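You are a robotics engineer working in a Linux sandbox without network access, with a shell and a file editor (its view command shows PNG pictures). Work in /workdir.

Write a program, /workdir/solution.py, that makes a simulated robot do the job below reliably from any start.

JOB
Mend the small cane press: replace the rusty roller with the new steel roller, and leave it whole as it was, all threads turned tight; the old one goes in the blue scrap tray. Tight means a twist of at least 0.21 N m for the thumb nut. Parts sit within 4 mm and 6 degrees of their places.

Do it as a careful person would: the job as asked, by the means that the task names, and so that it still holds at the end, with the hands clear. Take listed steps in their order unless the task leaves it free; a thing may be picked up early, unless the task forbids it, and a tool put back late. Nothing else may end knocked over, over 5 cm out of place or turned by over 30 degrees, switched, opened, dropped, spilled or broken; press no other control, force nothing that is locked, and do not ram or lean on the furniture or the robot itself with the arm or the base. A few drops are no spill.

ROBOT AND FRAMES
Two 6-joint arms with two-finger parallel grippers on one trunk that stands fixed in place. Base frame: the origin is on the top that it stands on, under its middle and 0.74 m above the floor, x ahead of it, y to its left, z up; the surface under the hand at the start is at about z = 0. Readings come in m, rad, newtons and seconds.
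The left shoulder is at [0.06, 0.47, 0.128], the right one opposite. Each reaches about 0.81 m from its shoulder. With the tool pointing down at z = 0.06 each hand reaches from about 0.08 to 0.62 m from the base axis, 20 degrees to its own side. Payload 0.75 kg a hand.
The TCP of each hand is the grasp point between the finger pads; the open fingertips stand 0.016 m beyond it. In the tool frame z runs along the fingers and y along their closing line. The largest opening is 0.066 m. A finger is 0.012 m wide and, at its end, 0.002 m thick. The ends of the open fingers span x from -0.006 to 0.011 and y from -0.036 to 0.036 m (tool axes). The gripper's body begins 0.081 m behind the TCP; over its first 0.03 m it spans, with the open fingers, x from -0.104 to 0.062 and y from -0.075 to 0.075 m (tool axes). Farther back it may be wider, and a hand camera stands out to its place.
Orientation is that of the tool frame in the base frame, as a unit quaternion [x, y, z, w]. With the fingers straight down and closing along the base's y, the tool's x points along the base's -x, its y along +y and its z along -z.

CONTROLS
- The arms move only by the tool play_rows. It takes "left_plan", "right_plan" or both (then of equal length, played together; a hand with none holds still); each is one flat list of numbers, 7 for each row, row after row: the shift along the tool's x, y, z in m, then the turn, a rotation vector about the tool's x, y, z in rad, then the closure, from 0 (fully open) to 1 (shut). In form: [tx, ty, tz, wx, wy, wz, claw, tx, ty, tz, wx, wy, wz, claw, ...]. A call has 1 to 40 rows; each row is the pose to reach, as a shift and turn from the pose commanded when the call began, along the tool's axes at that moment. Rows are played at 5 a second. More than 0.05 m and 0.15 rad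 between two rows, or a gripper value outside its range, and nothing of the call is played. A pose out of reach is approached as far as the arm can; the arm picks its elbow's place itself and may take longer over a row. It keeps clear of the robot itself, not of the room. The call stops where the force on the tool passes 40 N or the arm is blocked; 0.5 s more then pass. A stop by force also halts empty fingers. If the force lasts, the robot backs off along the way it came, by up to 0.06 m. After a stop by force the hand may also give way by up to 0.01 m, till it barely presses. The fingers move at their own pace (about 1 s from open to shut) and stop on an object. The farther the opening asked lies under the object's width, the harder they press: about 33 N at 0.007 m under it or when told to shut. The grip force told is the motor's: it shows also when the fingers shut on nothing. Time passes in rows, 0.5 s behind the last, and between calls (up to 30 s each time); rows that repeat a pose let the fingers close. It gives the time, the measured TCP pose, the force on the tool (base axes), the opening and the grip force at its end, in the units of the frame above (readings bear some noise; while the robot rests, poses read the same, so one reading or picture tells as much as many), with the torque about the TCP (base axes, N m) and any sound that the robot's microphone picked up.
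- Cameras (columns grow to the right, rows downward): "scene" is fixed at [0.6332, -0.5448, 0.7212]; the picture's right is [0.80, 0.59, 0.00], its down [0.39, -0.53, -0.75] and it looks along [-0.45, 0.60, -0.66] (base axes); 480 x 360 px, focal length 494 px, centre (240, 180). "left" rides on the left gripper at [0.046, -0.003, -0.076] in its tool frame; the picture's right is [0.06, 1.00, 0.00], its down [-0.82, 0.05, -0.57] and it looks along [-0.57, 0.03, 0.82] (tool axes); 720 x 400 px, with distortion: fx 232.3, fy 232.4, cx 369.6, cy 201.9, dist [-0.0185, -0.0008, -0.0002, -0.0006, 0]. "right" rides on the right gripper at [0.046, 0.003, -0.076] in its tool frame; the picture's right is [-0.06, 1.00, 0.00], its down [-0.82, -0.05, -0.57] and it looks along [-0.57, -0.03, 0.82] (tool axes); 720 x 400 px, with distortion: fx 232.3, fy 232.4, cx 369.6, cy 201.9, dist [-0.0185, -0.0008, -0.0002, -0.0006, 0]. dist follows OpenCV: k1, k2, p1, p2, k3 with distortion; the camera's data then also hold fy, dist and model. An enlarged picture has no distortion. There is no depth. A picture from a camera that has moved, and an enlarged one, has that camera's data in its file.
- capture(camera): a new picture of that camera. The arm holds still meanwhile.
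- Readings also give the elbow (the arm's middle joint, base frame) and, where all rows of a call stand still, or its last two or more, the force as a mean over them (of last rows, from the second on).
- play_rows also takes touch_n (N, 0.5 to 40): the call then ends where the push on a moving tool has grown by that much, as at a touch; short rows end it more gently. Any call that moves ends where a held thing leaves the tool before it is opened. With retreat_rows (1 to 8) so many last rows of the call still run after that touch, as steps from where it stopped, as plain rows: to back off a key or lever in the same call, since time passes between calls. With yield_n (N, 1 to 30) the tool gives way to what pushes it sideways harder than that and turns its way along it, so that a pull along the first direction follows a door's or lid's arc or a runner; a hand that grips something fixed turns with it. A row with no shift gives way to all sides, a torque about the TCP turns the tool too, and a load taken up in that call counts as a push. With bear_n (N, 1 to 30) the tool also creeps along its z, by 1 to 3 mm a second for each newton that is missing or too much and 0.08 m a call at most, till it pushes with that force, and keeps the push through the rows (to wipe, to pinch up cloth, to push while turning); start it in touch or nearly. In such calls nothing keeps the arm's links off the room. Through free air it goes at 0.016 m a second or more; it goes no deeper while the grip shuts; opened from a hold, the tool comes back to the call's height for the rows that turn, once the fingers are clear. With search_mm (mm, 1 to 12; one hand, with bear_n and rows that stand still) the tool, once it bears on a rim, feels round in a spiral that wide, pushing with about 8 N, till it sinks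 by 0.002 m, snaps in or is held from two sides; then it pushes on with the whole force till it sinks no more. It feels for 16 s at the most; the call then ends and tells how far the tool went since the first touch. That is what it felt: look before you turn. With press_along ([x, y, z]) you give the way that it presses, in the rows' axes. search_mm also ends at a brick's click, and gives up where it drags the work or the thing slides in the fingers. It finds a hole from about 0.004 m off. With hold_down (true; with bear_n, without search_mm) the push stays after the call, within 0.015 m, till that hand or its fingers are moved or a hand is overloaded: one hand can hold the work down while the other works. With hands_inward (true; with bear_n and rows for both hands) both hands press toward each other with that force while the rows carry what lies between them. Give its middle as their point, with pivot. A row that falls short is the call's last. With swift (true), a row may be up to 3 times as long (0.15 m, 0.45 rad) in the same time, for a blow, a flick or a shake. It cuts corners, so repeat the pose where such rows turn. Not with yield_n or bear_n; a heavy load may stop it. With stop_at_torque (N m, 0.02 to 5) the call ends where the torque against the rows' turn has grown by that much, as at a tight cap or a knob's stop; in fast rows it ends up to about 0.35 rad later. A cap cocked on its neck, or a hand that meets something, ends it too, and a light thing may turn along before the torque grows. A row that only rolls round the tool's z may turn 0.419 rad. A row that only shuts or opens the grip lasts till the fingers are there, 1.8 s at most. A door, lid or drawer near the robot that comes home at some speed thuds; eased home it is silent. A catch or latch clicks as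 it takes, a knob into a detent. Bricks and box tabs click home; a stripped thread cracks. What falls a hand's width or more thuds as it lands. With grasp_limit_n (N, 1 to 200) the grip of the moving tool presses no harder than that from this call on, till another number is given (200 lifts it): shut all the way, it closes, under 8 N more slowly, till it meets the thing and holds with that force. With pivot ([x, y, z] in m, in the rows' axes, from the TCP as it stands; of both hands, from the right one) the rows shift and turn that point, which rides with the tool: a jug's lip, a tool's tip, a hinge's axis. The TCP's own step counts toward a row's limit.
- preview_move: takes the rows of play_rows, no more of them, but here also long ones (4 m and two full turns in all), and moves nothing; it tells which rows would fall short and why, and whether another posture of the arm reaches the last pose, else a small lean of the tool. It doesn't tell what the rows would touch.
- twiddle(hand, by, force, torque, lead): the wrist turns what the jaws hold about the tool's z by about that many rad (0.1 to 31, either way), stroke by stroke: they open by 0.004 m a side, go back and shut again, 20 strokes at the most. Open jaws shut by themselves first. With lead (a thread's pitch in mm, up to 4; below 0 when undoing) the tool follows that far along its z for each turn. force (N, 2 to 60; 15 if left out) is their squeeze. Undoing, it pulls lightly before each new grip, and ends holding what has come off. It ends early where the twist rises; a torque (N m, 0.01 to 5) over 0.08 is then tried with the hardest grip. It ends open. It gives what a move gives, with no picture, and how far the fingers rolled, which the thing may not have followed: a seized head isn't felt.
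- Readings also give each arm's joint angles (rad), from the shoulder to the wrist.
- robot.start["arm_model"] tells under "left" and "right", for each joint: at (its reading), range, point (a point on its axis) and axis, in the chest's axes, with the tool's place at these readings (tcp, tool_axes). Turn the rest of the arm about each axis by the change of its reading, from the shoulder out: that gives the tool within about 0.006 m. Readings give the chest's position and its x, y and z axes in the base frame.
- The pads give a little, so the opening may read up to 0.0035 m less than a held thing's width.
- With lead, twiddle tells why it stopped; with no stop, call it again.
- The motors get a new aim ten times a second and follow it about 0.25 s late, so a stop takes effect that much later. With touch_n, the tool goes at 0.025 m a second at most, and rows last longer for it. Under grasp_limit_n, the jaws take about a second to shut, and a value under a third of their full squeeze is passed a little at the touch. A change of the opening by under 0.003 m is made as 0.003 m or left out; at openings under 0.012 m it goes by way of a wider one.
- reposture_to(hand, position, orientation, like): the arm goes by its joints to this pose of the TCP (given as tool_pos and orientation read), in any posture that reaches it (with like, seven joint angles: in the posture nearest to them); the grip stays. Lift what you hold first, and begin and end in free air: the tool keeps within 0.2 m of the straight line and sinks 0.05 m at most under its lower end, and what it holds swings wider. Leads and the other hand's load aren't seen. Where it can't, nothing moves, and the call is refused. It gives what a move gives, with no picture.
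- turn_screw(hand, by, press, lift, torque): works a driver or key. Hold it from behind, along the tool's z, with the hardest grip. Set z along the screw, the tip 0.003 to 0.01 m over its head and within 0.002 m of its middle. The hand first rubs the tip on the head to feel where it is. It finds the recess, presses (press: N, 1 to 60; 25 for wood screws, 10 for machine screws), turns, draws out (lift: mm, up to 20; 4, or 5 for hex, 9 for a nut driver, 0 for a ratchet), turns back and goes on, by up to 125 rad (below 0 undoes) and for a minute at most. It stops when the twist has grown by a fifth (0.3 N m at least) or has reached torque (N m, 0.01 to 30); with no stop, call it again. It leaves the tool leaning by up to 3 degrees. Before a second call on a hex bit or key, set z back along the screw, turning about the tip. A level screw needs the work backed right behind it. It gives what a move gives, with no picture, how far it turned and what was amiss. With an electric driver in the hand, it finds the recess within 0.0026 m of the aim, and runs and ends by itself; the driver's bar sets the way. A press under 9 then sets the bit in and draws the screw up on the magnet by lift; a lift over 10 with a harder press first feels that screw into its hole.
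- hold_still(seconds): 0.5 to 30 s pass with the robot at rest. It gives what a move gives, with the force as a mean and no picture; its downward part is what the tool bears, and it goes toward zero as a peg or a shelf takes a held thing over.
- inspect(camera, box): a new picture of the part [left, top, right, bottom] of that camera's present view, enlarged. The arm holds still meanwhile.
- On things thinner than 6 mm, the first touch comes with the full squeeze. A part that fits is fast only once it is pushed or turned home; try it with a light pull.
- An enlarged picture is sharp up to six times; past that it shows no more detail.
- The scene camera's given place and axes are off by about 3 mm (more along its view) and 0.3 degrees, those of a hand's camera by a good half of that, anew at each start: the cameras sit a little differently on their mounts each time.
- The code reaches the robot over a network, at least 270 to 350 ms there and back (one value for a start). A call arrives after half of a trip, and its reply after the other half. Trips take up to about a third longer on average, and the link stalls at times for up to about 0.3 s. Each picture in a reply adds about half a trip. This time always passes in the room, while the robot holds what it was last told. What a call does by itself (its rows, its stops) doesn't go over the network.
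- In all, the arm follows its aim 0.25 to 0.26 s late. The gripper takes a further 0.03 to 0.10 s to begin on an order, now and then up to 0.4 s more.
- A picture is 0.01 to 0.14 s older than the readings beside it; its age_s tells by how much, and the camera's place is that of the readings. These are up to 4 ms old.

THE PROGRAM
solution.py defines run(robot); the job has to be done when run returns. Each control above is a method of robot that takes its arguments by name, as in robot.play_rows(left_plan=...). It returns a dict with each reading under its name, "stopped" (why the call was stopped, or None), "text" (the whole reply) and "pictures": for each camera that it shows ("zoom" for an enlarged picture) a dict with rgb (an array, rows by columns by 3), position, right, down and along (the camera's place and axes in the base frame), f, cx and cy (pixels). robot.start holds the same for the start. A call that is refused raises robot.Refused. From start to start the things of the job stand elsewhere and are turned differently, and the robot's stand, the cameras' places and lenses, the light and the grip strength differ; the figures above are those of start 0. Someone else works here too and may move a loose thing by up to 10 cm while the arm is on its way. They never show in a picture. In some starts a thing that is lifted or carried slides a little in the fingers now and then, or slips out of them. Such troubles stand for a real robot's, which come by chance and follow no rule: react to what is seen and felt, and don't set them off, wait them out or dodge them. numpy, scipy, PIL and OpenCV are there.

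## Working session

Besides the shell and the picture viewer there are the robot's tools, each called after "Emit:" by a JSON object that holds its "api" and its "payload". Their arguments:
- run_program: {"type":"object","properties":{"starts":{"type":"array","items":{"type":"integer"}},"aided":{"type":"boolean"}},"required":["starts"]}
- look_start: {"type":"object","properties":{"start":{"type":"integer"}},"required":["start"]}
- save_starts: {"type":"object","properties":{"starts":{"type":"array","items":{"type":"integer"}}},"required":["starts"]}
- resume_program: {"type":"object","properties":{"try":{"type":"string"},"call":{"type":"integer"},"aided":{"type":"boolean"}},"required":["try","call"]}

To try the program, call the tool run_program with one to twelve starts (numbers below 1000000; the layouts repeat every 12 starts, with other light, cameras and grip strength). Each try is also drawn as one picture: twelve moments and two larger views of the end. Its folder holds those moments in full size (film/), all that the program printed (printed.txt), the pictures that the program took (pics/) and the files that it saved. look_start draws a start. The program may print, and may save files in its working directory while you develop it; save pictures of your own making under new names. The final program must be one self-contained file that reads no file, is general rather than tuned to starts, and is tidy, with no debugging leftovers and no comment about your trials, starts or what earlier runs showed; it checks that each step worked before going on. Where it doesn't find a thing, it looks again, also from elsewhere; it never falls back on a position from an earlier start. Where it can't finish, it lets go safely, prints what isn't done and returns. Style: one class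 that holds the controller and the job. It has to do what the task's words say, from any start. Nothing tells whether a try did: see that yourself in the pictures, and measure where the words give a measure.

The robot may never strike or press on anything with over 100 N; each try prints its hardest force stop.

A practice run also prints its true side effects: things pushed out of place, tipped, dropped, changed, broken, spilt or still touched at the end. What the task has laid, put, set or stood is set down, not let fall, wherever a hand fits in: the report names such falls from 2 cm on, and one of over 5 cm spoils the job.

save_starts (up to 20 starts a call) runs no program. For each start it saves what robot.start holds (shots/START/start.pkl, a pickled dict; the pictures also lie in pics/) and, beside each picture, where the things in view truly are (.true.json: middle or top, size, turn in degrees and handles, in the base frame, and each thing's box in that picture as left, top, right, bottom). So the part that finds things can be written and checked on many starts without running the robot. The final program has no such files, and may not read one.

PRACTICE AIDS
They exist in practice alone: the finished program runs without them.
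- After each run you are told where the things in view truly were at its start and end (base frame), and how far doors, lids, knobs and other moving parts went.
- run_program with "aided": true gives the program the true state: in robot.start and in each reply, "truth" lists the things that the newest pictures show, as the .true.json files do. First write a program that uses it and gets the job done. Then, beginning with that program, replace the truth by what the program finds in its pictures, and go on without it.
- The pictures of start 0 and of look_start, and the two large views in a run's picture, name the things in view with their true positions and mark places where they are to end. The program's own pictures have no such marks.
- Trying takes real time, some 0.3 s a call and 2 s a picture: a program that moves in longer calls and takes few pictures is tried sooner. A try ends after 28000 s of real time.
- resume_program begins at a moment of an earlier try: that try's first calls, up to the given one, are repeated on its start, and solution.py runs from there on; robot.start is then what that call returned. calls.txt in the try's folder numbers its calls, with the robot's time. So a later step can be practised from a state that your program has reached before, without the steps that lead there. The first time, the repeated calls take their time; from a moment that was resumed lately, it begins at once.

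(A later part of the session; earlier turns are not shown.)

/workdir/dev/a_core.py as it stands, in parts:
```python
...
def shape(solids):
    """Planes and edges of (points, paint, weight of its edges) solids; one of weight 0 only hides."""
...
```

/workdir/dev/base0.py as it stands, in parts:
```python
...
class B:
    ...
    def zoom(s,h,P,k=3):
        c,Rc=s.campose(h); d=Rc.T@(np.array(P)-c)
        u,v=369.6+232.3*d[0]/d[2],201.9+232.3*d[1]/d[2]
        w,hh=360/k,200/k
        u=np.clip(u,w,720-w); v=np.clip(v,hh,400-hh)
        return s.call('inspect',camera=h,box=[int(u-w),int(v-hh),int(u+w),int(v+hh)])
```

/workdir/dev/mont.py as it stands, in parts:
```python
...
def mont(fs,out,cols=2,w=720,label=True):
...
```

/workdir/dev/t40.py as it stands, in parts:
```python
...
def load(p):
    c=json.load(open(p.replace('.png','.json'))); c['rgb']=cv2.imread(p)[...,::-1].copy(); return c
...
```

Emit:
{"api": "run_program", "payload": {"starts": [60,61,62,63,64,65,66,67,68,69,70,71], "aided": false}}

```text
start 60: the program ran to its end; ended at 1214 s after 558 calls; force stops 0; side effects: none; picture: runs/043_start60/film.png
truly, at the start (base frame, m): new steel roller middle [0.174, -0.241, 0.036], turned 66.0 degrees; dark top roller middle [0.22, 0.004, 0.116], turned 90.0 degrees; press bridge middle [0.22, 0.0, 0.15], turned 90.0 degrees; thumb nut middle [0.244, -0.058, 0.162], turned 90.0 degrees; thumb nut middle [0.196, 0.058, 0.162], turned 90.0 degrees; rusty roller middle [0.22, 0.004, 0.066], turned 90.0 degrees; blue scrap tray inside top [0.196, 0.25, 0.004], turned 90.0 degrees; blue scrap tray middle [0.196, 0.25, 0.018], turned 90.0 degrees; roller rest middle [0.1, -0.215, 0.021], turned 66.0 degrees
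truly, at the end (base frame, m): new steel roller middle [0.22, 0.005, 0.066], turned 90.0 degrees; dark top roller middle [0.22, 0.005, 0.116], turned 90.0 degrees; press bridge middle [0.221, 0.0, 0.15], turned 90.0 degrees; thumb nut middle [0.244, -0.058, 0.162], turned -4.0 degrees; thumb nut middle [0.196, 0.058, 0.162], turned 137.0 degrees; rusty roller middle [0.198, 0.251, 0.027], turned 90.0 degrees; blue scrap tray inside top [0.197, 0.25, 0.004], turned 90.0 degrees; blue scrap tray middle [0.197, 0.25, 0.018], turned 90.0 degrees; roller rest middle [0.101, -0.215, 0.021], turned 66.0 degrees
The press is mended and the rusty roller lies in the scrap tray.

start 61: the program ran to its end; ended at 1198 s after 537 calls; force stops 0; side effects: none; picture: runs/043_start61/film.png
truly, at the start (base frame, m): new steel roller middle [0.227, -0.327, 0.036], turned 62.0 degrees; dark top roller middle [0.17, -0.047, 0.116], turned 90.0 degrees; press bridge middle [0.17, -0.05, 0.15], turned 90.0 degrees; thumb nut middle [0.194, -0.108, 0.162], turned 90.0 degrees; thumb nut middle [0.146, 0.008, 0.162], turned 90.0 degrees; rusty roller middle [0.17, -0.047, 0.066], turned 90.0 degrees; blue scrap tray inside top [0.15, 0.248, 0.004], turned 114.0 degrees; roller rest middle [0.155, -0.295, 0.021], turned 62.0 degrees; blue scrap tray middle [0.15, 0.248, 0.018], turned 114.0 degrees
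truly, at the end (base frame, m): new steel roller middle [0.17, -0.045, 0.066], turned 90.0 degrees; dark top roller middle [0.17, -0.046, 0.116], turned 90.0 degrees; press bridge middle [0.17, -0.05, 0.15], turned 90.0 degrees; thumb nut middle [0.194, -0.108, 0.162], turned 25.0 degrees; thumb nut middle [0.146, 0.008, 0.162], turned 16.0 degrees; rusty roller middle [0.148, 0.246, 0.027], turned 114.0 degrees; blue scrap tray inside top [0.15, 0.248, 0.004], turned 114.0 degrees; roller rest middle [0.155, -0.295, 0.021], turned 62.0 degrees; blue scrap tray middle [0.15, 0.248, 0.018], turned 114.0 degrees
The press is mended and the rusty roller lies in the scrap tray.

start 62: the program ran to its end; ended at 1243 s after 553 calls; force stops 0; side effects: none; picture: runs/043_start62/film.png
truly, at the start (base frame, m): new steel roller middle [0.112, -0.22, 0.036], turned 96.0 degrees; dark top roller middle [0.17, 0.003, 0.116], turned 90.0 degrees; press bridge middle [0.17, 0.0, 0.15], turned 90.0 degrees; thumb nut middle [0.194, -0.058, 0.162], turned 90.0 degrees; thumb nut middle [0.146, 0.058, 0.162], turned 90.0 degrees; rusty roller middle [0.17, 0.003, 0.066], turned 90.0 degrees; blue scrap tray inside top [0.22, 0.292, 0.004], turned 83.0 degrees; blue scrap tray middle [0.22, 0.292, 0.018], turned 83.0 degrees; roller rest middle [0.035, -0.234, 0.021], turned 96.0 degrees
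truly, at the end (base frame, m): new steel roller middle [0.17, 0.005, 0.066], turned 90.0 degrees; dark top roller middle [0.17, 0.003, 0.116], turned 90.0 degrees; press bridge middle [0.17, 0.0, 0.15], turned 90.0 degrees; thumb nut middle [0.194, -0.058, 0.162], turned 24.0 degrees; thumb nut middle [0.146, 0.058, 0.162], turned 18.0 degrees; rusty roller middle [0.223, 0.292, 0.027], turned 83.0 degrees; blue scrap tray inside top [0.22, 0.292, 0.004], turned 83.0 degrees; blue scrap tray middle [0.22, 0.292, 0.018], turned 83.0 degrees
The press is mended and the rusty roller lies in the scrap tray.

start 63: the program ran to its end; ended at 1181 s after 527 calls; force stops 0; side effects: none; picture: runs/043_start63/film.png
truly, at the start (base frame, m): new steel roller middle [0.206, -0.275, 0.036], turned 87.0 degrees; dark top roller middle [0.17, -0.047, 0.116], turned 90.0 degrees; press bridge middle [0.17, -0.05, 0.15], turned 90.0 degrees; thumb nut middle [0.194, -0.108, 0.162], turned 90.0 degrees; thumb nut middle [0.146, 0.008, 0.162], turned 90.0 degrees; rusty roller middle [0.17, -0.047, 0.066], turned 90.0 degrees; blue scrap tray inside top [0.156, 0.195, 0.004], turned 88.0 degrees; roller rest middle [0.127, -0.276, 0.021], turned 87.0 degrees; blue scrap tray middle [0.156, 0.195, 0.018], turned 88.0 degrees
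truly, at the end (base frame, m): new steel roller middle [0.17, -0.046, 0.066], turned 90.0 degrees; dark top roller middle [0.17, -0.045, 0.116], turned 90.0 degrees; press bridge middle [0.17, -0.05, 0.15], turned 90.0 degrees; thumb nut middle [0.194, -0.108, 0.162], turned 24.0 degrees; thumb nut middle [0.146, 0.008, 0.162], turned 18.0 degrees; rusty roller middle [0.154, 0.195, 0.027], turned 88.0 degrees; blue scrap tray inside top [0.156, 0.195, 0.004], turned 88.0 degrees; roller rest middle [0.127, -0.276, 0.021], turned 87.0 degrees
The press is mended and the rusty roller lies in the scrap tray.

start 64: the program ran to its end; ended at 1361 s after 622 calls; force stops 0; side effects: none; picture: runs/043_start64/film.png
truly, at the start (base frame, m): new steel roller middle [0.225, -0.237, 0.036], turned 86.0 degrees; dark top roller middle [0.17, -0.047, 0.116], turned 90.0 degrees; press bridge middle [0.17, -0.05, 0.15], turned 90.0 degrees; thumb nut middle [0.194, -0.108, 0.162], turned 90.0 degrees; thumb nut middle [0.146, 0.008, 0.162], turned 90.0 degrees; rusty roller middle [0.17, -0.047, 0.066], turned 90.0 degrees; blue scrap tray inside top [0.223, 0.211, 0.004], turned 92.0 degrees; roller rest middle [0.146, -0.237, 0.021], turned 86.0 degrees; blue scrap tray middle [0.223, 0.211, 0.018], turned 92.0 degrees
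truly, at the end (base frame, m): new steel roller middle [0.17, -0.045, 0.066], turned 90.0 degrees; dark top roller middle [0.17, -0.046, 0.116], turned 90.0 degrees; press bridge middle [0.17, -0.05, 0.15], turned 90.0 degrees; thumb nut middle [0.194, -0.108, 0.162], turned -5.0 degrees; thumb nut middle [0.146, 0.008, 0.162], turned 76.0 degrees; rusty roller middle [0.222, 0.21, 0.027], turned 92.0 degrees; blue scrap tray inside top [0.224, 0.211, 0.004], turned 92.0 degrees; roller rest middle [0.146, -0.237, 0.021], turned 86.0 degrees; blue scrap tray middle [0.224, 0.211, 0.018], turned 92.0 degrees
The press is mended and the rusty roller lies in the scrap tray.

start 65: the program ran to its end; ended at 1185 s after 536 calls; force stops 0; side effects: none; picture: runs/043_start65/film.png
truly, at the start (base frame, m): new steel roller middle [0.144, -0.251, 0.036], turned 93.0 degrees; dark top roller middle [0.17, -0.046, 0.116], turned 90.0 degrees; press bridge middle [0.17, -0.05, 0.15], turned 90.0 degrees; thumb nut middle [0.194, -0.108, 0.162], turned 90.0 degrees; thumb nut middle [0.146, 0.008, 0.162], turned 90.0 degrees; rusty roller middle [0.17, -0.046, 0.066], turned 90.0 degrees; blue scrap tray inside top [0.229, 0.263, 0.004], turned 105.0 degrees; blue scrap tray middle [0.229, 0.263, 0.018], turned 105.0 degrees; roller rest middle [0.067, -0.261, 0.021], turned 93.0 degrees
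truly, at the end (base frame, m): new steel roller middle [0.17, -0.045, 0.066], turned 90.0 degrees; dark top roller middle [0.17, -0.046, 0.116], turned 90.0 degrees; press bridge middle [0.17, -0.051, 0.15], turned 90.0 degrees; thumb nut middle [0.194, -0.108, 0.162], turned 24.0 degrees; thumb nut middle [0.146, 0.008, 0.162], turned 17.0 degrees; rusty roller middle [0.232, 0.263, 0.027], turned 104.0 degrees; blue scrap tray inside top [0.229, 0.263, 0.004], turned 105.0 degrees; blue scrap tray middle [0.229, 0.263, 0.018], turned 105.0 degrees; roller rest middle [0.067, -0.261, 0.021], turned 93.0 degrees
The press is mended and the rusty roller lies in the scrap tray.

start 66: the program ran to its end; ended at 1192 s after 526 calls; force stops 0; side effects: none; picture: runs/043_start66/film.png
truly, at the start (base frame, m): new steel roller middle [0.319, -0.171, 0.036], turned 101.0 degrees; dark top roller middle [0.22, 0.003, 0.116], turned 90.0 degrees; press bridge middle [0.22, 0.0, 0.15], turned 90.0 degrees; thumb nut middle [0.244, -0.058, 0.162], turned 90.0 degrees; thumb nut middle [0.196, 0.058, 0.162], turned 90.0 degrees; rusty roller middle [0.22, 0.003, 0.066], turned 90.0 degrees; blue scrap tray inside top [0.159, 0.259, 0.004], turned 107.0 degrees; roller rest middle [0.244, -0.191, 0.021], turned 101.0 degrees; blue scrap tray middle [0.159, 0.259, 0.018], turned 107.0 degrees
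truly, at the end (base frame, m): new steel roller middle [0.22, 0.005, 0.066], turned 90.0 degrees; dark top roller middle [0.22, 0.003, 0.116], turned 90.0 degrees; press bridge middle [0.22, -0.001, 0.15], turned 90.0 degrees; thumb nut middle [0.244, -0.058, 0.162], turned 55.0 degrees; thumb nut middle [0.196, 0.058, 0.162], turned 49.0 degrees; rusty roller middle [0.156, 0.258, 0.027], turned 107.0 degrees; blue scrap tray middle [0.159, 0.258, 0.018], turned 107.0 degrees; roller rest middle [0.242, -0.192, 0.021], turned 101.0 degrees
The press is mended and the rusty roller lies in the scrap tray.

start 67: the program ran to its end; ended at 1209 s after 554 calls; force stops 0; side effects: none; picture: runs/043_start67/film.png
truly, at the start (base frame, m): new steel roller middle [0.25, -0.265, 0.036], turned 74.0 degrees; dark top roller middle [0.17, 0.003, 0.116], turned 90.0 degrees; press bridge middle [0.17, 0.0, 0.15], turned 90.0 degrees; thumb nut middle [0.194, -0.058, 0.162], turned 90.0 degrees; thumb nut middle [0.146, 0.058, 0.162], turned 90.0 degrees; rusty roller middle [0.17, 0.003, 0.066], turned 90.0 degrees; blue scrap tray inside top [0.209, 0.265, 0.004], turned 85.0 degrees; blue scrap tray middle [0.209, 0.265, 0.018], turned 85.0 degrees; roller rest middle [0.174, -0.248, 0.021], turned 74.0 degrees
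truly, at the end (base frame, m): new steel roller middle [0.17, 0.005, 0.066], turned 90.0 degrees; dark top roller middle [0.17, 0.005, 0.116], turned 90.0 degrees; press bridge middle [0.17, 0.0, 0.15], turned 90.0 degrees; thumb nut middle [0.194, -0.058, 0.162], turned 25.0 degrees; thumb nut middle [0.146, 0.058, 0.162], turned 17.0 degrees; rusty roller middle [0.208, 0.264, 0.027], turned 85.0 degrees; blue scrap tray inside top [0.209, 0.264, 0.004], turned 85.0 degrees; blue scrap tray middle [0.209, 0.264, 0.018], turned 85.0 degrees; roller rest middle [0.173, -0.248, 0.021], turned 74.0 degrees
The press is mended and the rusty roller lies in the scrap tray.

start 68: the program ran to its end; ended at 1185 s after 517 calls; force stops 0; side effects: none; picture: runs/043_start68/film.png
truly, at the start (base frame, m): new steel roller middle [0.276, -0.288, 0.036], turned 89.0 degrees; dark top roller middle [0.17, -0.047, 0.116], turned 90.0 degrees; press bridge middle [0.17, -0.05, 0.15], turned 90.0 degrees; thumb nut middle [0.194, -0.108, 0.162], turned 90.0 degrees; thumb nut middle [0.146, 0.008, 0.162], turned 90.0 degrees; rusty roller middle [0.17, -0.047, 0.066], turned 90.0 degrees; roller rest middle [0.198, -0.293, 0.021], turned 89.0 degrees; blue scrap tray middle [0.119, 0.22, 0.018], turned 72.0 degrees
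truly, at the end (base frame, m): new steel roller middle [0.17, -0.046, 0.066], turned 90.0 degrees; dark top roller middle [0.17, -0.045, 0.116], turned 90.0 degrees; press bridge middle [0.17, -0.05, 0.15], turned 90.0 degrees; thumb nut middle [0.194, -0.108, 0.162], turned 86.0 degrees; thumb nut middle [0.146, 0.008, 0.162], turned 47.0 degrees; rusty roller middle [0.122, 0.22, 0.027], turned 72.0 degrees; roller rest middle [0.196, -0.293, 0.021], turned 89.0 degrees; blue scrap tray middle [0.119, 0.22, 0.018], turned 72.0 degrees
The press is mended and the rusty roller lies in the scrap tray.

start 69: the program ran to its end; ended at 1337 s after 618 calls; force stops 0; side effects: none; picture: runs/043_start69/film.png
truly, at the start (base frame, m): new steel roller middle [0.222, -0.238, 0.036], turned 83.0 degrees; dark top roller middle [0.22, -0.047, 0.116], turned 90.0 degrees; press bridge middle [0.22, -0.05, 0.15], turned 90.0 degrees; thumb nut middle [0.244, -0.108, 0.162], turned 90.0 degrees; thumb nut middle [0.196, 0.008, 0.162], turned 90.0 degrees; rusty roller middle [0.22, -0.047, 0.066], turned 90.0 degrees; blue scrap tray inside top [0.122, 0.238, 0.004], turned 89.0 degrees; roller rest middle [0.144, -0.234, 0.021], turned 83.0 degrees; blue scrap tray middle [0.122, 0.238, 0.018], turned 89.0 degrees
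truly, at the end (base frame, m): new steel roller middle [0.22, -0.045, 0.066], turned 90.0 degrees; dark top roller middle [0.22, -0.045, 0.116], turned 90.0 degrees; press bridge middle [0.22, -0.05, 0.15], turned 90.0 degrees; thumb nut middle [0.244, -0.108, 0.162], turned 25.0 degrees; thumb nut middle [0.196, 0.008, 0.162], turned 48.0 degrees; rusty roller middle [0.124, 0.229, 0.027], turned 90.0 degrees; roller rest middle [0.144, -0.235, 0.021], turned 83.0 degrees; blue scrap tray middle [0.122, 0.238, 0.018], turned 89.0 degrees
The press is mended and the rusty roller lies in the scrap tray.

start 70: the program ran to its end; ended at 1158 s after 538 calls; force stops 0; side effects: none; picture: runs/043_start70/film.png
truly, at the start (base frame, m): new steel roller middle [0.238, -0.248, 0.036], turned 89.0 degrees; dark top roller middle [0.17, -0.047, 0.116], turned 90.0 degrees; press bridge middle [0.17, -0.05, 0.15], turned 90.0 degrees; thumb nut middle [0.194, -0.108, 0.162], turned 90.0 degrees; thumb nut middle [0.146, 0.008, 0.162], turned 90.0 degrees; rusty roller middle [0.17, -0.047, 0.066], turned 90.0 degrees; roller rest middle [0.16, -0.251, 0.021], turned 89.0 degrees; blue scrap tray middle [0.157, 0.248, 0.018], turned 68.0 degrees
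truly, at the end (base frame, m): new steel roller middle [0.17, -0.045, 0.066], turned 90.0 degrees; dark top roller middle [0.17, -0.045, 0.116], turned 90.0 degrees; press bridge middle [0.171, -0.05, 0.15], turned 90.0 degrees; thumb nut middle [0.194, -0.108, 0.162], turned -5.0 degrees; thumb nut middle [0.146, 0.008, 0.162], turned 18.0 degrees; rusty roller middle [0.16, 0.249, 0.027], turned 68.0 degrees; blue scrap tray inside top [0.157, 0.247, 0.004], turned 68.0 degrees; blue scrap tray middle [0.157, 0.247, 0.018], turned 68.0 degrees; roller rest middle [0.16, -0.252, 0.021], turned 89.0 degrees
The press is mended and the rusty roller lies in the scrap tray.

start 71: the program ran to its end; ended at 1357 s after 627 calls; force stops 0; side effects: none; picture: runs/043_start71/film.png
truly, at the start (base frame, m): new steel roller middle [0.3, -0.291, 0.036], turned 77.0 degrees; dark top roller middle [0.22, 0.004, 0.116], turned 90.0 degrees; press bridge middle [0.22, 0.0, 0.15], turned 90.0 degrees; thumb nut middle [0.244, -0.058, 0.162], turned 90.0 degrees; thumb nut middle [0.196, 0.058, 0.162], turned 90.0 degrees; rusty roller middle [0.22, 0.004, 0.066], turned 90.0 degrees; blue scrap tray inside top [0.257, 0.271, 0.004], turned 86.0 degrees; blue scrap tray middle [0.257, 0.271, 0.018], turned 86.0 degrees; roller rest middle [0.223, -0.278, 0.021], turned 77.0 degrees
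truly, at the end (base frame, m): new steel roller middle [0.22, 0.005, 0.066], turned 90.0 degrees; dark top roller middle [0.22, 0.002, 0.116], turned 90.0 degrees; press bridge middle [0.22, -0.001, 0.15], turned 90.0 degrees; thumb nut middle [0.244, -0.058, 0.162], turned 25.0 degrees; thumb nut middle [0.196, 0.058, 0.162], turned 49.0 degrees; rusty roller middle [0.261, 0.27, 0.027], turned 86.0 degrees; blue scrap tray inside top [0.258, 0.271, 0.004], turned 86.0 degrees; blue scrap tray middle [0.258, 0.271, 0.018], turned 86.0 degrees; roller rest middle [0.217, -0.28, 0.021], turned 78.0 degrees
The press is mended and the rusty roller lies in the scrap tray.
```

```bash
cd /workdir; cmp solution.py runs/043_start71/solution.py && cmp solution.py runs/042_start48/solution.py && echo "solution.py is the file that ran"; ls runs/043_start71/pics | head -4; ls runs/043_start71/pics | wc -l; cat runs/043_start71/pics/$(ls runs/043_start71/pics | grep json | sed -n 30p); echo; cat dev/mont.py; for d in runs/042_start* runs/043_start*; do echo -n "${d##*start}:$(grep -c inspect $d/calls.txt) "; done
```

```text
solution.py is the file that ran
000_left.json
000_left.png
000_right.json
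000_right.png
252
{"position": [0.2712, -0.0204, 0.2995], "right": [0.725, -0.6886, 0.0151], "down": [-0.5814, -0.6, 0.5494], "along": [-0.3693, -0.4072, -0.8354], "f": 519.8, "cx": 366.5, "cy": 282.1, "age_s": 0.118}
import cv2,numpy as np,sys
def mont(fs,out,cols=2,w=720,label=True):
    ims=[]
    for f in fs:
        im=cv2.imread(f) if isinstance(f,str) else f
        im=cv2.resize(im,(w,int(im.shape[0]*w/im.shape[1])),interpolation=cv2.INTER_AREA if w<im.shape[1] else cv2.INTER_CUBIC)
        if label and isinstance(f,str): cv2.putText(im,f.split('/')[-1][:-4],(4,im.shape[0]-6),0,0.5,(0,255,255),1)
        ims.append(im)
    H=max(i.shape[0] for i in ims)
    ims=[np.pad(i,((0,H-i.shape[0]),(0,0),(0,0))) for i in ims]
    while len(ims)%cols: ims.append(np.zeros_like(ims[0]))
    cv2.imwrite(out,np.vstack([np.hstack(ims[i:i+cols]) for i in range(0,len(ims),cols)]))
if __name__=='__main__':
    mont(sys.argv[4:],sys.argv[1],int(sys.argv[2]),int(sys.argv[3]))
48:110 49:103 50:103 51:103 52:103 53:108 54:107 55:113 56:103 57:132 58:103 59:103 60:103 61:103 62:103 63:103 64:122 65:103 66:103 67:103 68:103 69:113 70:103 71:123 
```

```bash
cd /workdir/runs; ls 043_start71/pics | sed -n 7,14p; cat > /tmp/seq.py <<'E'
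import json,glob,sys,os,difflib,numpy as np
PRESS={0:(.22,0),1:(.17,-.05),2:(.17,0),3:(.17,-.05),4:(.17,-.05),5:(.17,-.05),6:(.22,0),7:(.17,0),8:(.17,-.05),9:(.22,-.05),10:(.17,-.05),11:(.22,0)}
def seq(s):
    d=glob.glob(f'04[23]_start{s}')[0]; out=[]
    calls=[l.split() for l in open(d+'/calls.txt') if 'inspect' in l]
    fs=[f for f in sorted(glob.glob(d+'/pics/*zoom*.json'))]
    for f,c in zip(fs,calls):
        j=json.load(open(f)); p=np.array(j['position'])-(*PRESS[s%12],0)
        out.append((os.path.basename(f)[:-5],c[0],c[1],p,j['f']))
    return out
def align(a,b):
    n,m=len(a),len(b); D=np.zeros((n+1,m+1)); D[:,0]=np.arange(n+1)*.05; D[0]=np.arange(m+1)*.05
    c=lambda i,j: np.linalg.norm(a[i][3]-b[j][3])*.5+.02*abs(np.log(a[i][4]/b[j][4]))
    for i in range(n):
        for j in range(m): D[i+1,j+1]=min(D[i,j]+c(i,j),D[i,j+1]+.05,D[i+1,j]+.05)
    i,j=n,m; ex=[]
    while i:
        if j and abs(D[i,j]-D[i-1,j-1]-c(i-1,j-1))<1e-9: i-=1;j-=1
        elif abs(D[i,j]-D[i-1,j]-.05)<1e-9: i-=1; ex.append((i,j))
        else: j-=1
    return ex[::-1]
for s,r in ((48,60),(53,65),(54,66),(55,67),(57,56),(64,52),(69,56),(71,59)):
    a,b=seq(s),seq(r); ex=align(a,b)
    print(s,len(a),' '.join(f"{a[i][0].split('_')[0]}@{j}" for i,j in ex))
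print(' '.join(f"{k}:{(x[3]*100).round().astype(int).tolist()}".replace(' ','') for k,x in enumerate(seq(59)) if k%2==0))
E
python3 /tmp/seq.py
```

```text
005_zoom.json
005_zoom.png
006_zoom.json
006_zoom.png
008_zoom.json
008_zoom.png
009_zoom.json
009_zoom.png
48 110 007@7 008@7 010@7 011@7 012@7 013@7 015@7 393@73 394@73 397@73 398@73 400@73 401@73 470@85
53 108 546@97 552@97 559@97 563@97 565@97
54 107 004@7 005@7 007@7 008@7 009@7 010@7 012@7 168@29 176@29 205@36 211@36 430@83 432@83 438@83 439@83 443@83 445@83 452@83 478@90 480@90 488@90
55 113 005@7 006@7 008@7 009@7 010@7 011@7 013@7 381@67 384@67 387@67 390@67 402@67 403@67 411@67 412@67 422@67 423@67
57 132 004@7 005@7 007@7 008@7 009@7 011@7 012@7 399@67 406@68 409@68 420@68 421@68 426@68 427@68 429@68 430@68 440@68 441@68 443@68 444@68 448@69 465@74 468@74 475@74 476@74 485@74 486@74 497@74 498@74 513@74 514@74 518@74 519@74 521@74 522@74 530@74
64 122 004@7 005@7 006@7 008@7 009@7 010@7 012@7 090@18 099@18 322@59 325@59 337@59 338@59 345@59 346@59 356@59 357@59 367@59 371@59 374@59 377@59 388@59 389@59 393@59 394@59 396@59 397@59 404@59 608@98 610@98 616@98
69 113 007@7 008@7 010@7 011@7 012@7 013@7 015@7 390@67 394@67 397@67 400@67 410@67 411@67 419@67 420@67 428@67 429@67
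71 123 005@7 006@7 008@7 009@7 010@7 012@7 013@7 390@71 391@71 404@71 407@71 410@71 417@71 418@71 421@71 424@71 427@71 438@71 439@71 443@71 444@71 459@73 460@73 463@73 464@73 466@73 467@73
0:[44,-2,140] 2:[44,-2,140] 4:[44,-2,140] 6:[44,-2,140] 8:[0,13,32] 10:[-6,11,31] 12:[-5,10,29] 14:[0,2,29] 16:[7,14,12] 18:[6,-60,33] 20:[8,-12,30] 22:[-1,-17,30] 24:[0,-9,29] 26:[5,-2,30] 28:[7,-16,23] 30:[-1,-8,31] 32:[-1,-4,29] 34:[11,-4,14] 36:[-1,-8,31] 38:[-1,-3,24] 40:[-1,-3,28] 42:[-1,-31,15] 44:[-1,-31,25] 46:[-1,8,31] 48:[-1,4,19] 50:[-5,36,31] 52:[3,31,25] 54:[5,-37,31] 56:[7,-33,16] 58:[6,-33,28] 60:[-1,-4,25] 62:[-1,-4,23] 64:[-1,-4,20] 66:[-1,-4,17] 68:[-1,-4,30] 70:[-2,-35,31] 72:[-1,-31,16] 74:[8,-8,30] 76:[-1,-4,23] 78:[-1,-4,29] 80:[10,-9,30] 82:[10,-5,26] 84:[-1,-4,29] 86:[-1,-5,29] 88:[8,-16,15] 90:[-3,-13,31] 92:[0,-9,28] 94:[-1,-9,28] 96:[7,15,15] 98:[-8,13,31] 100:[-6,9,29] 102:[-3,10,29]
```

```bash
cd /workdir/runs; cat > /tmp/m.py <<'E'
import sys,glob,os
sys.path.insert(0,'/workdir/dev')
from mont import mont
def pick(s,a,b): return [f for f in sorted(glob.glob(f'04[23]_start{s}/pics/*zoom.png')) if a<=int(os.path.basename(f)[:3])<=b]
mont(pick(71,340,480),'/tmp/r71.png',7,220)
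mont(pick(57,375,545),'/tmp/r57.png',7,220)
mont(pick(64,305,425),'/tmp/r64.png',7,220)
print('ok')
E
python3 /tmp/m.py
```

```text
ok
```

View /tmp/r71.png

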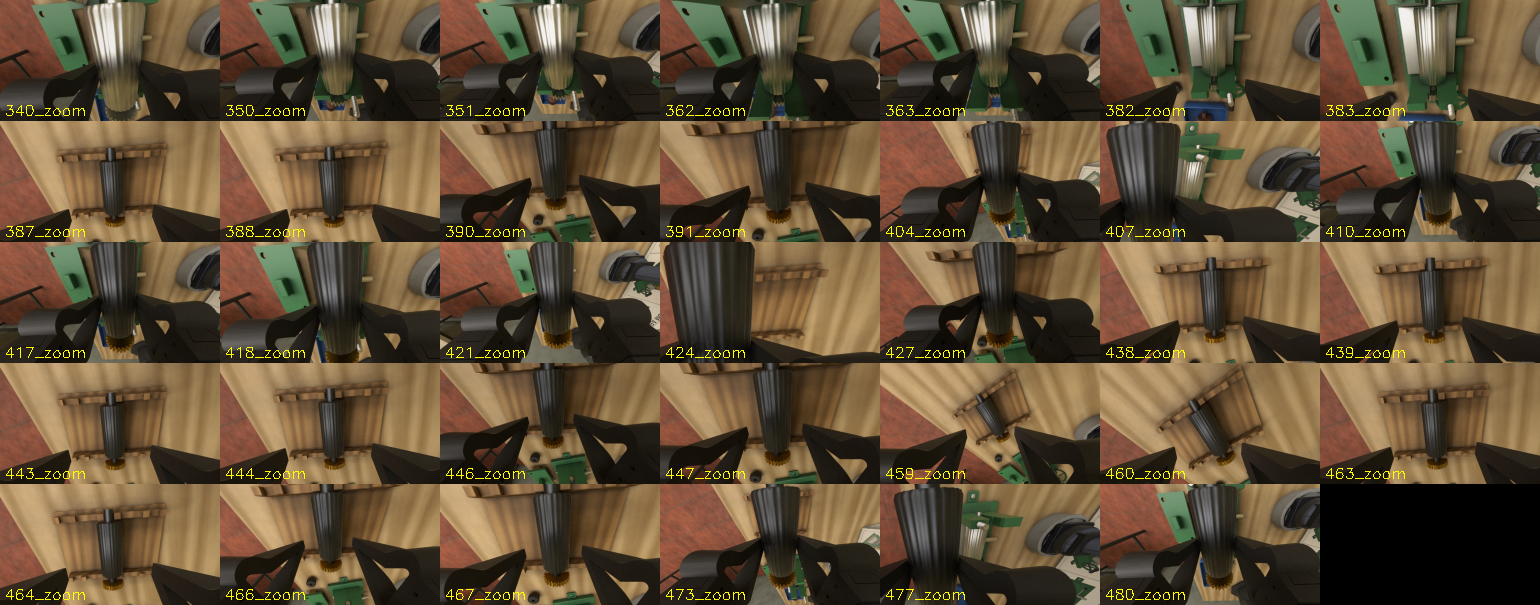

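View /tmp/r57.png

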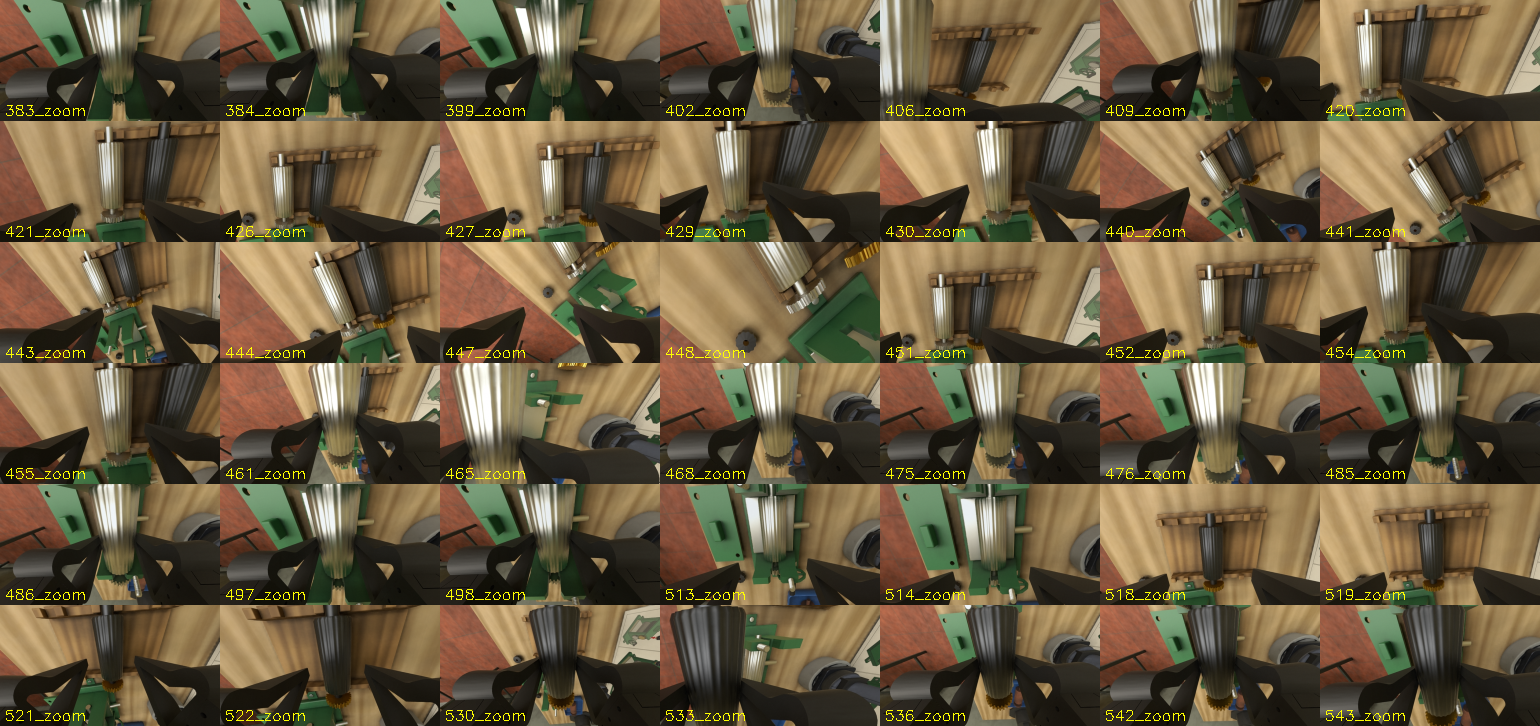

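View /tmp/r64.png

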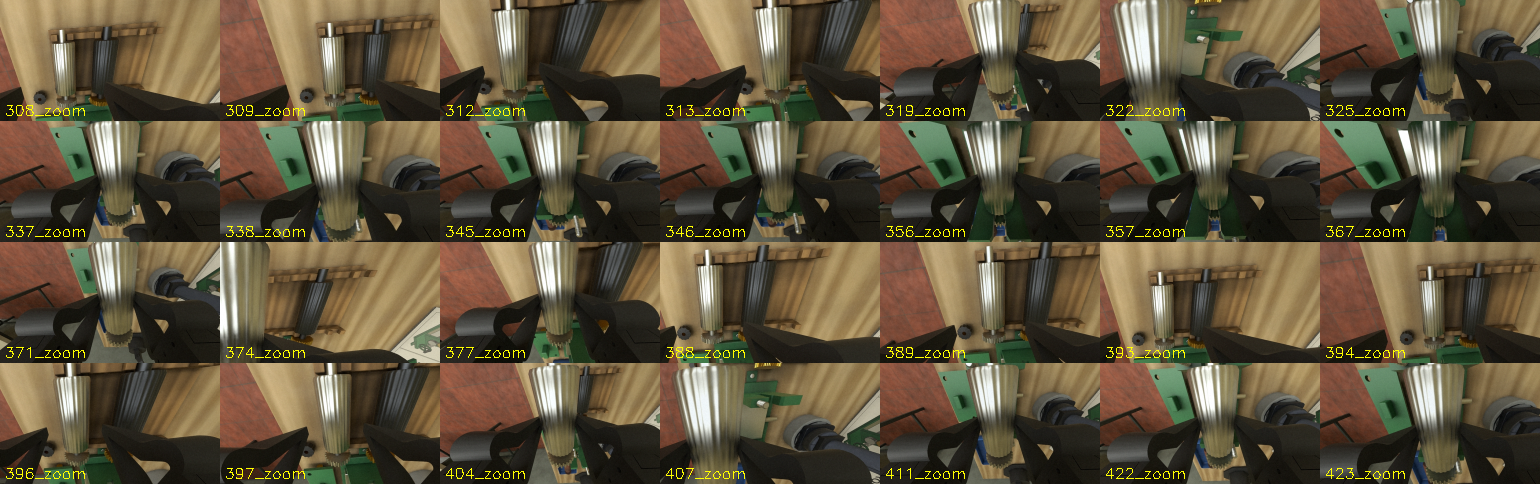

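```bash
cd /workdir/runs; cat > /tmp/m.py <<'E'
import sys,glob,os,cv2,numpy as np
sys.path.insert(0,'/workdir/dev')
from mont import mont
def pick(s,a,b): return [f for f in sorted(glob.glob(f'04[23]_start{s}/pics/*zoom.png')) if a<=int(os.path.basename(f)[:3])<=b]
rows=[]
for s,a,b in ((48,370,412),(55,325,392),(69,335,402),(53,520,570),(54,425,492)):
    mont(pick(s,a,b),'/tmp/t.png',8,190); im=cv2.imread('/tmp/t.png'); bar=np.zeros((20,im.shape[1],3),np.uint8)
    cv2.putText(bar,f'start {s}',(4,15),0,0.55,(255,255,255),1); rows+=[bar,im]
cv2.imwrite('/tmp/rest.png',np.vstack(rows)); print('ok',np.vstack(rows).shape)
E
python3 /tmp/m.py
```

```text
ok (1255, 1520, 3)
```

View /tmp/rest.png

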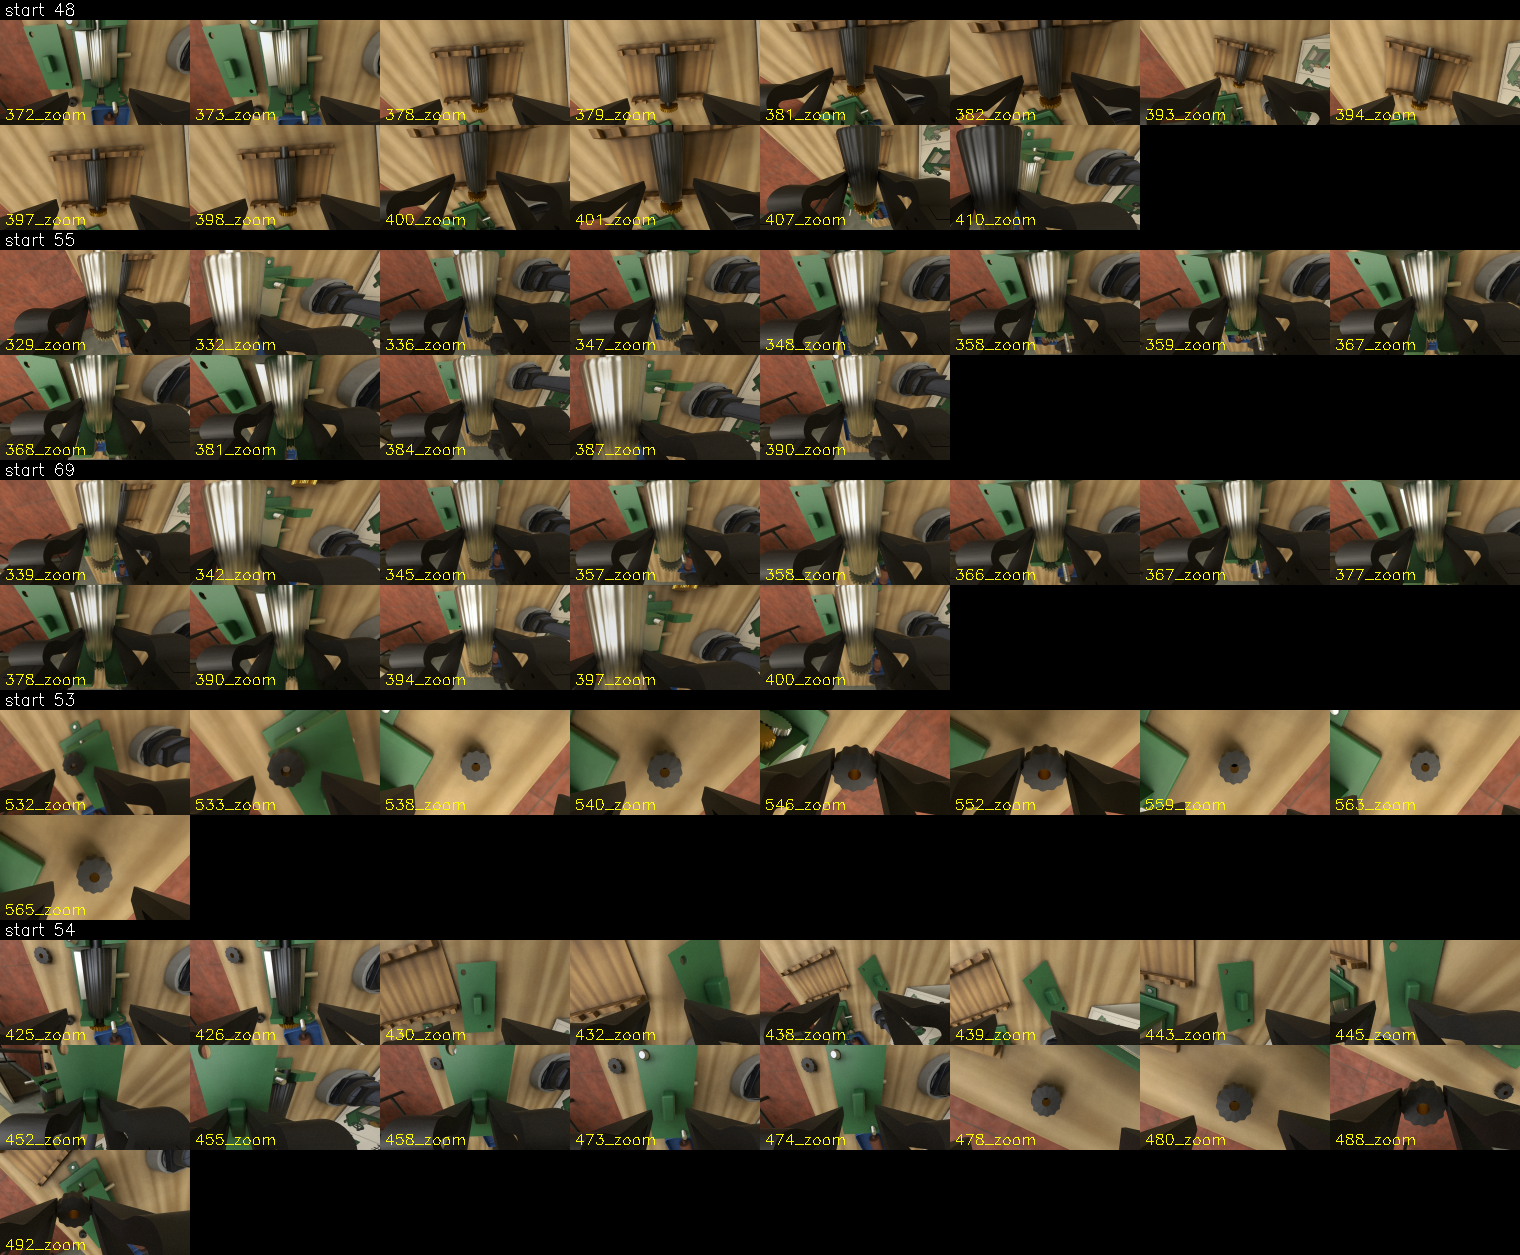

